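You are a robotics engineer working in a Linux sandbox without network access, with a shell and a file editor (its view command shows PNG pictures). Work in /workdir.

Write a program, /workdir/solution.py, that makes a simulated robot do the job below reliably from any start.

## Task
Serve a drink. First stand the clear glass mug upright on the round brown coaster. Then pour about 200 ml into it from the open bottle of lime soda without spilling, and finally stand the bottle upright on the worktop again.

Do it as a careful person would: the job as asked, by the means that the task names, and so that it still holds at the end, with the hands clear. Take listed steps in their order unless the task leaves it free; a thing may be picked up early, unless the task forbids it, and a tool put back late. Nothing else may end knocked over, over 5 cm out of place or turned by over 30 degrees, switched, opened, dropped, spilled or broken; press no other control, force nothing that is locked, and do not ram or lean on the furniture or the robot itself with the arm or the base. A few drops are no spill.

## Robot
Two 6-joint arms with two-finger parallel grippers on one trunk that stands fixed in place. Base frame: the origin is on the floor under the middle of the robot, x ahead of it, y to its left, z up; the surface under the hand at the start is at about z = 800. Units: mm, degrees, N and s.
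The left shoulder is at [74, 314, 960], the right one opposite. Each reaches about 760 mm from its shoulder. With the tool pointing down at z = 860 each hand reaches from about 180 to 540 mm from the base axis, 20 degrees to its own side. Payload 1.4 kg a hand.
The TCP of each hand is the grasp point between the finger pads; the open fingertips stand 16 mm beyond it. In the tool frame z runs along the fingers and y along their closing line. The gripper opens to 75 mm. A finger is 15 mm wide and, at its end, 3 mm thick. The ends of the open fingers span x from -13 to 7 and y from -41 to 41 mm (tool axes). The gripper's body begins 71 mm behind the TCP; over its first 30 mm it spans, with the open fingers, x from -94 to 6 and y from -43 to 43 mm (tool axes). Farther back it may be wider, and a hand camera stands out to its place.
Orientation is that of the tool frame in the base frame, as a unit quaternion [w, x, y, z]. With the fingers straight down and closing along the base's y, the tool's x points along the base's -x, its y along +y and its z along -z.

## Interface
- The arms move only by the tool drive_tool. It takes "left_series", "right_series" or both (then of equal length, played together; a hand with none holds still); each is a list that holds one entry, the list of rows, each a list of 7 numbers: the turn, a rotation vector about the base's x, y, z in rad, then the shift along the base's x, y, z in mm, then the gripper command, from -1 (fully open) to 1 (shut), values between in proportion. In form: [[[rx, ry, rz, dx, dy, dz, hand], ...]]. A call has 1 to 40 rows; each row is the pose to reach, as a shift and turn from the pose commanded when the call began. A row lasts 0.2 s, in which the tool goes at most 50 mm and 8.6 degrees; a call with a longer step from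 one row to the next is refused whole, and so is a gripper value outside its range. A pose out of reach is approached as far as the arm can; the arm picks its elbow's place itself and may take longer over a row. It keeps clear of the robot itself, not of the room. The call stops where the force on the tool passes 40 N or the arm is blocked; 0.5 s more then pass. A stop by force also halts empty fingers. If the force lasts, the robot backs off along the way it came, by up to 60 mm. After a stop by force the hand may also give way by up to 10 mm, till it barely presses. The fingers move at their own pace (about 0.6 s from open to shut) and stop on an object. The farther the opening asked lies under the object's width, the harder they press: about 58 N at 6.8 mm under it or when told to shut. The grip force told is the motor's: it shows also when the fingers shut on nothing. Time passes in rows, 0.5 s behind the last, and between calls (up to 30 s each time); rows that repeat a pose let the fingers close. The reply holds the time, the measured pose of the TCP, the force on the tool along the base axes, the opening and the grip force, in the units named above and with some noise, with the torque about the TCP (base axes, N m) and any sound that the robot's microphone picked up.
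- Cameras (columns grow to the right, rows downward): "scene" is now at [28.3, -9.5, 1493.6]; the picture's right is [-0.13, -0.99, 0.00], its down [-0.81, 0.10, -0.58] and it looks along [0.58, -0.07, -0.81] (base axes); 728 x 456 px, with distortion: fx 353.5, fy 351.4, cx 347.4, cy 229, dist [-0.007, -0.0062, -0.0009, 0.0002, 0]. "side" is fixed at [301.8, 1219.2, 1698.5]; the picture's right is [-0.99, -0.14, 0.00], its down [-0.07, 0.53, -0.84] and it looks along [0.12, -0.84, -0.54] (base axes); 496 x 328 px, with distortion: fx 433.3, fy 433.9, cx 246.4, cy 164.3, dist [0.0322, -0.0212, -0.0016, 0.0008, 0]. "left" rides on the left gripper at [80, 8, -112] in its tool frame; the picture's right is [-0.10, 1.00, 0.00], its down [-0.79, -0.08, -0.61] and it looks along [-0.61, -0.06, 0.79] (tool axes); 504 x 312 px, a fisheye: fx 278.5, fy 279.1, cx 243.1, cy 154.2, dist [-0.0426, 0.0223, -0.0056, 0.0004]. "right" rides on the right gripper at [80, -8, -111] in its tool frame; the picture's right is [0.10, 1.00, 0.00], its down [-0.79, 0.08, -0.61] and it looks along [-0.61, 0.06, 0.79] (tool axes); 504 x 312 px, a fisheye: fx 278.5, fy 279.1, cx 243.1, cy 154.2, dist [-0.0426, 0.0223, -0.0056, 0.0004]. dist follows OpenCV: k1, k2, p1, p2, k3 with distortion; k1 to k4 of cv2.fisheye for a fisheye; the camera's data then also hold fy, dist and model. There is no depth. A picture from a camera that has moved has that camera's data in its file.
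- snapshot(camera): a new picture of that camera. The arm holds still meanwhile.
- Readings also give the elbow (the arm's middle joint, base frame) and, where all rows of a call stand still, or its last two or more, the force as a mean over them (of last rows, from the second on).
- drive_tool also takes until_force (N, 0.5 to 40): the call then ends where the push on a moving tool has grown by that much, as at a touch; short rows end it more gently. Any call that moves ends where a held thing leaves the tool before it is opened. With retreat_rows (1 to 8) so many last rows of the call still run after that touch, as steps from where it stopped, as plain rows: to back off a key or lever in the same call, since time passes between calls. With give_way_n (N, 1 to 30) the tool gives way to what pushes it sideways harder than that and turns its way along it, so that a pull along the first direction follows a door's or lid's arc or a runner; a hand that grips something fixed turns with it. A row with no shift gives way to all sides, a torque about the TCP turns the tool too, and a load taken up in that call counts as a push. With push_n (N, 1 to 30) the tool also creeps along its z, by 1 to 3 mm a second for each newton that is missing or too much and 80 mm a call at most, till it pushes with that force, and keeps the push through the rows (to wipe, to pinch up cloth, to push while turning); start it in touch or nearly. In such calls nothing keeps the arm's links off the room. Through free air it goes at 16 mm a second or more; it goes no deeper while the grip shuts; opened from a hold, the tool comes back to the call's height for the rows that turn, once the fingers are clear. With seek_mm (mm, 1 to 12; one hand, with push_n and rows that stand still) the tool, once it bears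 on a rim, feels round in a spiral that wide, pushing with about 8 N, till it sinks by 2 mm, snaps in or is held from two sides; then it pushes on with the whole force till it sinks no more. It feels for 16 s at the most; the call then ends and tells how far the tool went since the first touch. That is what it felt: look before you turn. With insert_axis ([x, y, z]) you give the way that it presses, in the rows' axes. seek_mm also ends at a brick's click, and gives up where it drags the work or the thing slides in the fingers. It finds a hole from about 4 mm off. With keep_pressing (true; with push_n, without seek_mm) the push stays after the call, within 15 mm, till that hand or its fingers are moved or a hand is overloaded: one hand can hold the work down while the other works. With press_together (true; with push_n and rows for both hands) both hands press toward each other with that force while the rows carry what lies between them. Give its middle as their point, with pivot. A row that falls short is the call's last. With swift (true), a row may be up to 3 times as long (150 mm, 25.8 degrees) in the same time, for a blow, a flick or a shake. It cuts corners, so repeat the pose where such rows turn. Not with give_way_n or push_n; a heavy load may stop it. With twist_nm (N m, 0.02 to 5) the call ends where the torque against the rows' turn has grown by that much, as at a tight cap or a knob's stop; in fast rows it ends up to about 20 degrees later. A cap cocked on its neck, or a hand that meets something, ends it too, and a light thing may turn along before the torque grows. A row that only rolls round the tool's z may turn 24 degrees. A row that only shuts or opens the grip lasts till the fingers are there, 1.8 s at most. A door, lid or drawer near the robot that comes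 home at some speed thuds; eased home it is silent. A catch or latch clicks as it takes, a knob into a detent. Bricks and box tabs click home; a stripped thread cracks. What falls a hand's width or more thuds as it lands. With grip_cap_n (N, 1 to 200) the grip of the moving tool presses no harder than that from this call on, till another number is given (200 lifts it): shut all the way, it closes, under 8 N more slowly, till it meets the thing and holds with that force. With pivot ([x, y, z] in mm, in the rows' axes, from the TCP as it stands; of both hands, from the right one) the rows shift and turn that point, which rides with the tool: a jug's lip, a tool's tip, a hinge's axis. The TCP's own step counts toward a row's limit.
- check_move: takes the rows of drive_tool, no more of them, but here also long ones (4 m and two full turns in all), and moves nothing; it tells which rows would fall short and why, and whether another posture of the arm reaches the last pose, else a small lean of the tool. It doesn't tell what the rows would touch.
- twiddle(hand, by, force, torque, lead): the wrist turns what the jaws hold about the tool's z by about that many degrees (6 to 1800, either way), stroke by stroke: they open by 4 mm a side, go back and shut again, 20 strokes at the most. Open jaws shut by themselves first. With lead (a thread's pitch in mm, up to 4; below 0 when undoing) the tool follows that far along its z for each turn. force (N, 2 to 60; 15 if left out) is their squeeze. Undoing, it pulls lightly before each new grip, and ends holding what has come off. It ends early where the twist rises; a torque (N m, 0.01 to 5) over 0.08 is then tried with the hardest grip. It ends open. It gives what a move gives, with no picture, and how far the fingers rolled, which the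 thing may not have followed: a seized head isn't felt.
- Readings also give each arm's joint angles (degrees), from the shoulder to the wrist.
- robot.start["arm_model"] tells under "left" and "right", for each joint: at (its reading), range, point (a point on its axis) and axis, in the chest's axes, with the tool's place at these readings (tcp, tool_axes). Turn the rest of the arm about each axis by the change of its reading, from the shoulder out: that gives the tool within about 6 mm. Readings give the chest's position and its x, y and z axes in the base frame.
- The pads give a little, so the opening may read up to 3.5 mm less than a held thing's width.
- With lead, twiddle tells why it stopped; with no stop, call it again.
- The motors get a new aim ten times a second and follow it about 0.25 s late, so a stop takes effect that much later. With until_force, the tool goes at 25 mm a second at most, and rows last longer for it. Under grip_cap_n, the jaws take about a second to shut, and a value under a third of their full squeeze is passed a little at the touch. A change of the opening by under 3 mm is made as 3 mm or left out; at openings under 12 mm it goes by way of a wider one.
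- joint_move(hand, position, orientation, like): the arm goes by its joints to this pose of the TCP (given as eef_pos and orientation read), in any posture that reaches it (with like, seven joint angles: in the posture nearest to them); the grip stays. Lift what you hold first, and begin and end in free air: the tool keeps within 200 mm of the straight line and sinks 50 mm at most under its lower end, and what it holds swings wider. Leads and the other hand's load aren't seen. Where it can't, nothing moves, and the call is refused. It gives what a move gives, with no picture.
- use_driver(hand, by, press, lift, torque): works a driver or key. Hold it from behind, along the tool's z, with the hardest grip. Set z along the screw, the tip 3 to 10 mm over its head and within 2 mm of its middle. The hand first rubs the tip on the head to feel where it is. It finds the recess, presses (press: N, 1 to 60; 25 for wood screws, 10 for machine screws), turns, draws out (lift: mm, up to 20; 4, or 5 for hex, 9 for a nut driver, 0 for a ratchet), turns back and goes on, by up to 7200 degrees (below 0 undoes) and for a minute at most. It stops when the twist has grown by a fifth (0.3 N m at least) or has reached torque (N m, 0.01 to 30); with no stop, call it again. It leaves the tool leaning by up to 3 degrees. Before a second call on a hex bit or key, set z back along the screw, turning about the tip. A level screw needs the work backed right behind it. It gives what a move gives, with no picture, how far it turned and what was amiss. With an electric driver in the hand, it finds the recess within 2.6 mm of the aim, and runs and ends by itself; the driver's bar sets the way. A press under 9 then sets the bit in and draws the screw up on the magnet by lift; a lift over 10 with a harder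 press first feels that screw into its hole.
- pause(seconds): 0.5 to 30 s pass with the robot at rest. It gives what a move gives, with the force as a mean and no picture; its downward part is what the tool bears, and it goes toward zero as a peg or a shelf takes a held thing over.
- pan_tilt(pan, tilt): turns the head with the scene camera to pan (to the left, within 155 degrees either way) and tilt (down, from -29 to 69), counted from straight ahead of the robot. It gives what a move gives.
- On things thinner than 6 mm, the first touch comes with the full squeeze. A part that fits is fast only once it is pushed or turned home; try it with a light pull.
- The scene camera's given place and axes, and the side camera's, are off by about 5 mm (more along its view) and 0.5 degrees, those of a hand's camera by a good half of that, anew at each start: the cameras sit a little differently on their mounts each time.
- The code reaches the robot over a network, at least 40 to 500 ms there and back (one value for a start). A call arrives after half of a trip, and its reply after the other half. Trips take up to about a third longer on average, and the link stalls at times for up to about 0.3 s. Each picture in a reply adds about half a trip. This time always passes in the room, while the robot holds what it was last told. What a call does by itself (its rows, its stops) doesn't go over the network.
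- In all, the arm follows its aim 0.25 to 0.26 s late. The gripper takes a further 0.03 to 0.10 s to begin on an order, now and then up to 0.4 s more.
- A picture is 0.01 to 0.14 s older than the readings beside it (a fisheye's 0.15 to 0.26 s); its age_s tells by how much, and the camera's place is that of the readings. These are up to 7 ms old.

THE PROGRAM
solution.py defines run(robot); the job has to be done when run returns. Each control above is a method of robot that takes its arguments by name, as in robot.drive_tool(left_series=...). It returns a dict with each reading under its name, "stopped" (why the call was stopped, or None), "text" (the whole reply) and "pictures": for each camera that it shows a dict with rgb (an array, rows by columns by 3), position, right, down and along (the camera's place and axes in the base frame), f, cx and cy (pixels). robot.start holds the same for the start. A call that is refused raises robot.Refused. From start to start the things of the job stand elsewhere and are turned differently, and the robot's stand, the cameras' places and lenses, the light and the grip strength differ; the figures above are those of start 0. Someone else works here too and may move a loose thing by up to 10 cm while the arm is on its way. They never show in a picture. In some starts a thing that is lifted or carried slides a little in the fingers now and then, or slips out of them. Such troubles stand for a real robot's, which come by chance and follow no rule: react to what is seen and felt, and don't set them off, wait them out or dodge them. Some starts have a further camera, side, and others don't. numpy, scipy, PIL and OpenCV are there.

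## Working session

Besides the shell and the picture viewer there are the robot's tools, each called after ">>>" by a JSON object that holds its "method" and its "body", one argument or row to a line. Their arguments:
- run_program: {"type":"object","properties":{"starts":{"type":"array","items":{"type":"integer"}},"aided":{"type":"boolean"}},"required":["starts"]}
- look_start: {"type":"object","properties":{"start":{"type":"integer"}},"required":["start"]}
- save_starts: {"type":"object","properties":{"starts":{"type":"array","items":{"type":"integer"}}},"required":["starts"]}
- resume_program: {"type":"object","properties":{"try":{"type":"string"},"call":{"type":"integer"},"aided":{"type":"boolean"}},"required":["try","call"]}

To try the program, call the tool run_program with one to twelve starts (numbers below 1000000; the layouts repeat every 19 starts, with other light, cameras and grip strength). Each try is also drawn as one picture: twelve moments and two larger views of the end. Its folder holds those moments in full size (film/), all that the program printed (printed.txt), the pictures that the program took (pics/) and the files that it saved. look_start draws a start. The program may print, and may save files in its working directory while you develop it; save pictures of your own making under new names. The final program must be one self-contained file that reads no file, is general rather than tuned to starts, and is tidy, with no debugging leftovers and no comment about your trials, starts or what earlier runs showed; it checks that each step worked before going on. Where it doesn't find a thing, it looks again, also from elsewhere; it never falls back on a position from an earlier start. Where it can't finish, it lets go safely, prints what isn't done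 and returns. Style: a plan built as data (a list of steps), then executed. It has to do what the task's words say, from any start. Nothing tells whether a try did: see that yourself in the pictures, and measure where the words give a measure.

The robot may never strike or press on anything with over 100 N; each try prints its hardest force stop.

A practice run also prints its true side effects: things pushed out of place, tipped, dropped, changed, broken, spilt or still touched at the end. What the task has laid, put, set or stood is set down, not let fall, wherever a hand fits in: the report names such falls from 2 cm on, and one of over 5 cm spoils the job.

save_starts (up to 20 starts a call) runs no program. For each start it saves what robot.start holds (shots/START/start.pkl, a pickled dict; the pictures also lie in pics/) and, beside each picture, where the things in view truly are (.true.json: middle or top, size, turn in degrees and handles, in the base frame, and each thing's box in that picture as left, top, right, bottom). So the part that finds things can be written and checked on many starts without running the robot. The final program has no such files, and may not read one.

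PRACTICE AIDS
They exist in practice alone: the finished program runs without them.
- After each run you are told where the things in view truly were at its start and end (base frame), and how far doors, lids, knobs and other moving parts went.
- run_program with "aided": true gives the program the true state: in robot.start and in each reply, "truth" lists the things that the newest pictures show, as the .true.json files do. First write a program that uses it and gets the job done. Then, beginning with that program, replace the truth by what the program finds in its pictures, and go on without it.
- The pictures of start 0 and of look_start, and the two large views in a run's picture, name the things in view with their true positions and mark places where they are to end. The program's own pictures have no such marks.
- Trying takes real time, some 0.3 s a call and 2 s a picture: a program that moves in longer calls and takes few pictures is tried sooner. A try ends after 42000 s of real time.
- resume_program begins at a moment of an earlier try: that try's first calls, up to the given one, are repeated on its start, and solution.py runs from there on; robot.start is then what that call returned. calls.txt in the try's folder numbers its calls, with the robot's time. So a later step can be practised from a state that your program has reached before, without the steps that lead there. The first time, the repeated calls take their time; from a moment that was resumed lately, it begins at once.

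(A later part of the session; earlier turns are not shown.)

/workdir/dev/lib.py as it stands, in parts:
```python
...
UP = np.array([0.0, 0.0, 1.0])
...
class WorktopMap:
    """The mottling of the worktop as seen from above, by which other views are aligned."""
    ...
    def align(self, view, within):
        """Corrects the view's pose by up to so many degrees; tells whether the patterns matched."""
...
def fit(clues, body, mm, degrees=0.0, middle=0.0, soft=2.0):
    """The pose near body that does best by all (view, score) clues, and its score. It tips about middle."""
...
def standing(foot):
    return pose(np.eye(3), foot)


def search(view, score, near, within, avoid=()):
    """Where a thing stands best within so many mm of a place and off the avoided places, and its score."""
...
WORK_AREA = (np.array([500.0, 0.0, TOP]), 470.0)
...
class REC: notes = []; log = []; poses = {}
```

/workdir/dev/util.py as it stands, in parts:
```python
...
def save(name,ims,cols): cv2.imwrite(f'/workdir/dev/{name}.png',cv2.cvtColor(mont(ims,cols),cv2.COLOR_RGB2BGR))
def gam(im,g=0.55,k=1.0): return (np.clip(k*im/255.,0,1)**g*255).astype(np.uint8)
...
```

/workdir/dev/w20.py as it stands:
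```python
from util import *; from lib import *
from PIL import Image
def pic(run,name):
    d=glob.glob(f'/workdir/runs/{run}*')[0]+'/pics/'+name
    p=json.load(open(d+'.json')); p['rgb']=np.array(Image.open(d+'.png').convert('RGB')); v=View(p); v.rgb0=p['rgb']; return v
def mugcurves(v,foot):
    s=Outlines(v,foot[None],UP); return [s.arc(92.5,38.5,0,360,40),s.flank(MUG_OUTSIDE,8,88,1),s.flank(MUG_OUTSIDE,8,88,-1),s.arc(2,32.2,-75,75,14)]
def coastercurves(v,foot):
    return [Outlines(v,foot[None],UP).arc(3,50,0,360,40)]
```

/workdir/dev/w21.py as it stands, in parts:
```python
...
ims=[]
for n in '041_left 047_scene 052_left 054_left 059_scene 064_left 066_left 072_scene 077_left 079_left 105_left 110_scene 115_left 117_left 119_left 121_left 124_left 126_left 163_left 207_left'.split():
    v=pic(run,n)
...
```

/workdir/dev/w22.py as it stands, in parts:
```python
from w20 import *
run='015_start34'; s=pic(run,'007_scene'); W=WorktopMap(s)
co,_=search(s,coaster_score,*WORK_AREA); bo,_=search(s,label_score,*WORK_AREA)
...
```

View /workdir/dev/m2.png

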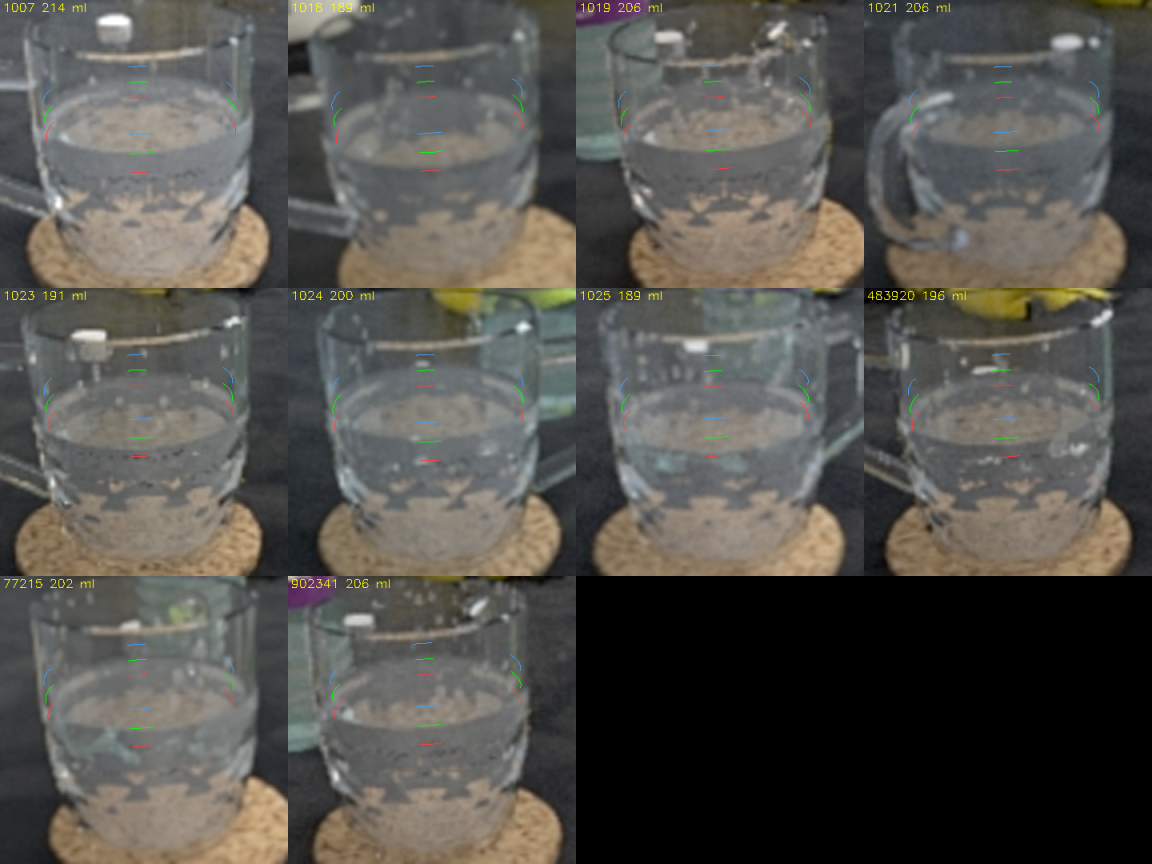

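```bash
cd /workdir/dev; cat > w26.py <<'E'
from w20 import *
REC.start=1
ims=[]
def add(run,n,box=None):
    v=pic(run,n); im=gam(v.rgb0,0.7)
    if box: im=im[box[1]:box[3],box[0]:box[2]]
    if v.fisheye: im=im[::-1,::-1]
    im=cv2.resize(im.copy(),(480,297),interpolation=cv2.INTER_CUBIC); cv2.putText(im,run[9:]+' '+n,(3,14),0,0.5,(255,255,0)); ims.append(im)
add('020_start1018','071_left'); add('020_start1018','072_scene',(230,100,470,249)); add('020_start1018','134_left')
add('020_start77215','040_left'); add('020_start77215','041_scene',(260,130,500,279)); add('020_start483920','033_scene',(230,130,470,279))
save('m3',ims,3)
run='020_start77215'; s=pic(run,'007_scene'); W=WorktopMap(s); co,_=search(s,coaster_score,*WORK_AREA)
v,h=pic(run,'040_left'),pic(run,'041_scene'); W.align(v,9); c,_=search(v,coaster_score,co,130)
g=search(h,mug_score,co+6*UP,45)[0]; T,sc=fit([(v,mug_score),(h,mug_score)],standing(g),(4,4,0)); print('offset',T[:3,3]-c,sc,g-co)
E
python w26.py; sed -n 18,28p ../runs/020_start483920/calls.txt | tr '\n' ';'
```

```text
offset [16.14 -8.24  6.  ] 0.5956248641014099 [17.4  -9.84  6.  ]
18 32.0 s drive_tool;19 33.0 s drive_tool;20 34.5 s drive_tool;21 36.1 s drive_tool;22 37.6 s drive_tool;23 39.4 s drive_tool;24 40.8 s drive_tool;25 44.6 s drive_tool;26 45.6 s pan_tilt;27 45.7 s snapshot;28 47.8 s pan_tilt;
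```

View /workdir/dev/m3.png

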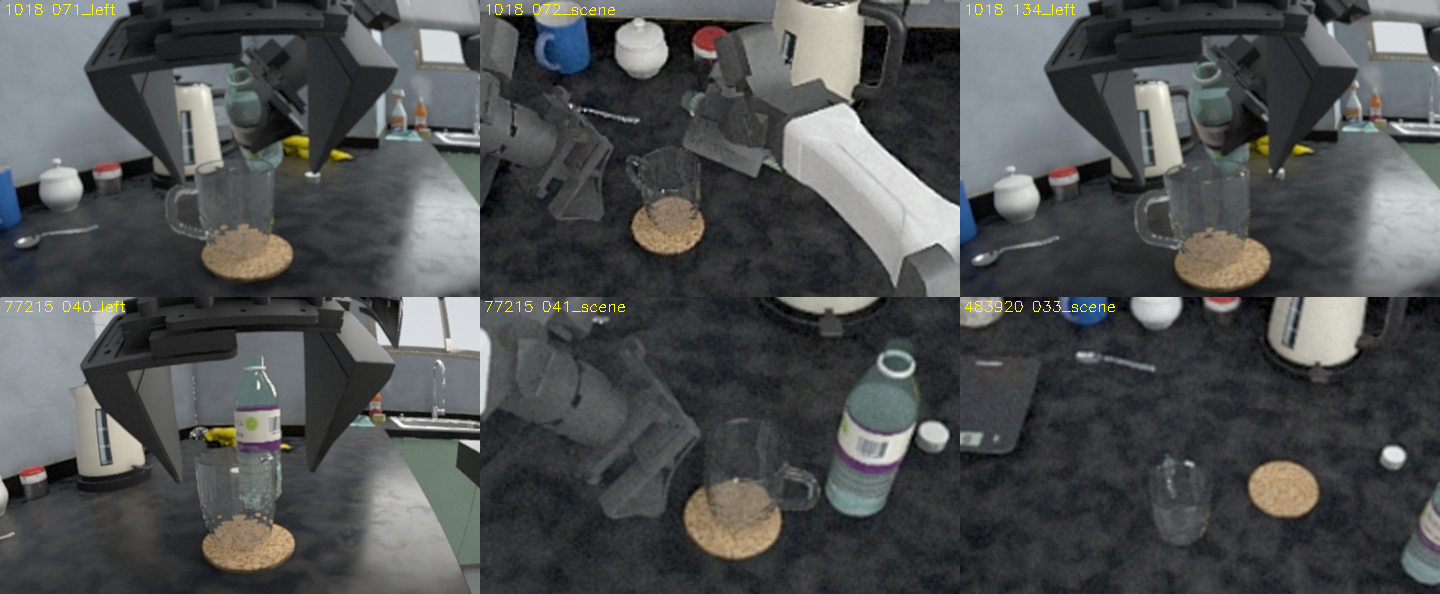

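```bash
cd /workdir; md5sum solution.py dev/final_b.py; python3 -m py_compile solution.py && echo compiles; wc -l solution.py; echo '--- file reads / truth / leftovers'; grep -nE "open\(|np\.load|imread|imwrite|pickle|truth|\.save\(|TODO|DEBUG|debug" solution.py; echo '--- imports'; grep -nE "^(import|from) " solution.py; echo '--- tail'; tail -60 solution.py
```

```text
7470aae25112887f162f950a9116f01d  solution.py
7470aae25112887f162f950a9116f01d  dev/final_b.py
compiles
1356 solution.py
--- file reads / truth / leftovers
1274:def hands_open(job):
--- imports
7:import math
8:from collections import namedtuple
10:import cv2
11:import numpy as np
12:from scipy import ndimage, optimize
13:from scipy.spatial.transform import Rotation
--- tail

def mug_unfilled(job):
    return not mug_filled(job)


# Each step also checks itself as it goes, and raises Trouble.
PLAN = [
    Step("clear the view", always, park, hands_clear),
    Step("find the mug, the coaster and the bottle", always, survey, all_found),
    Step("reach for the mug", mug_misplaced, reach_for_mug, hands_open),
    Step("pick up the mug", mug_misplaced, pick_up_mug, holds_mug),
    Step("stand the mug on the coaster", holds_mug, place_mug, hands_open),
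    Step("look at the mug on the coaster", always, watch_mug, mug_placed),
    Step("reach for the bottle", mug_unfilled, reach_for_bottle, hands_open),
    Step("pick up the bottle", mug_unfilled, pick_up_bottle, holds_bottle),
    Step("bring the bottle to the mug", mug_unfilled, bring_bottle, holds_bottle),
    Step("aim the bottle", mug_unfilled, aim_bottle, holds_bottle),
    Step("pour", mug_unfilled, pour, mug_filled),
    Step("stand the bottle on the worktop", holds_bottle, stand_bottle, bottle_stands),
    Step("look at the mug again", always, see_mug_again, mug_placed),
    Step("draw the hands clear", always, park, hands_clear),
]
PUT_BACK = [
    Step("put the bottle back", holds_bottle, stand_bottle, bottle_stands),
]
RETREAT = [
    Step("let go", always, let_go, hands_open),
    Step("draw the hands clear", always, park, hands_clear),
]


def attempt(job, steps):
    """Runs the steps that are needed; gives those that are left when one of them goes wrong."""
    for k, step in enumerate(steps):
        try:
            if step.needed(job):
                step.act(job)
                require(step.worked(job), "the check after it failed")
        except (Trouble, job.robot.Refused) as trouble:
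            print(f"Trouble in the step '{step.name}': {trouble}")
            return steps[k:]
    return []


def recover(job):
    """Puts down what is held and draws the hands back; tells whether that worked."""
    attempt(job, PUT_BACK)
    return any(not attempt(job, RETREAT) for _ in range(3))


def run(robot):
    job = Job(robot)
    for _ in range(12):
        undone = attempt(job, PLAN)
        if not undone:
            print(f"Done: the mug stands on the coaster with about {job.served:.0f} ml in it.")
            return
        if not recover(job):
            break
    print("Not done:", "; ".join(step.name for step in undone))
```

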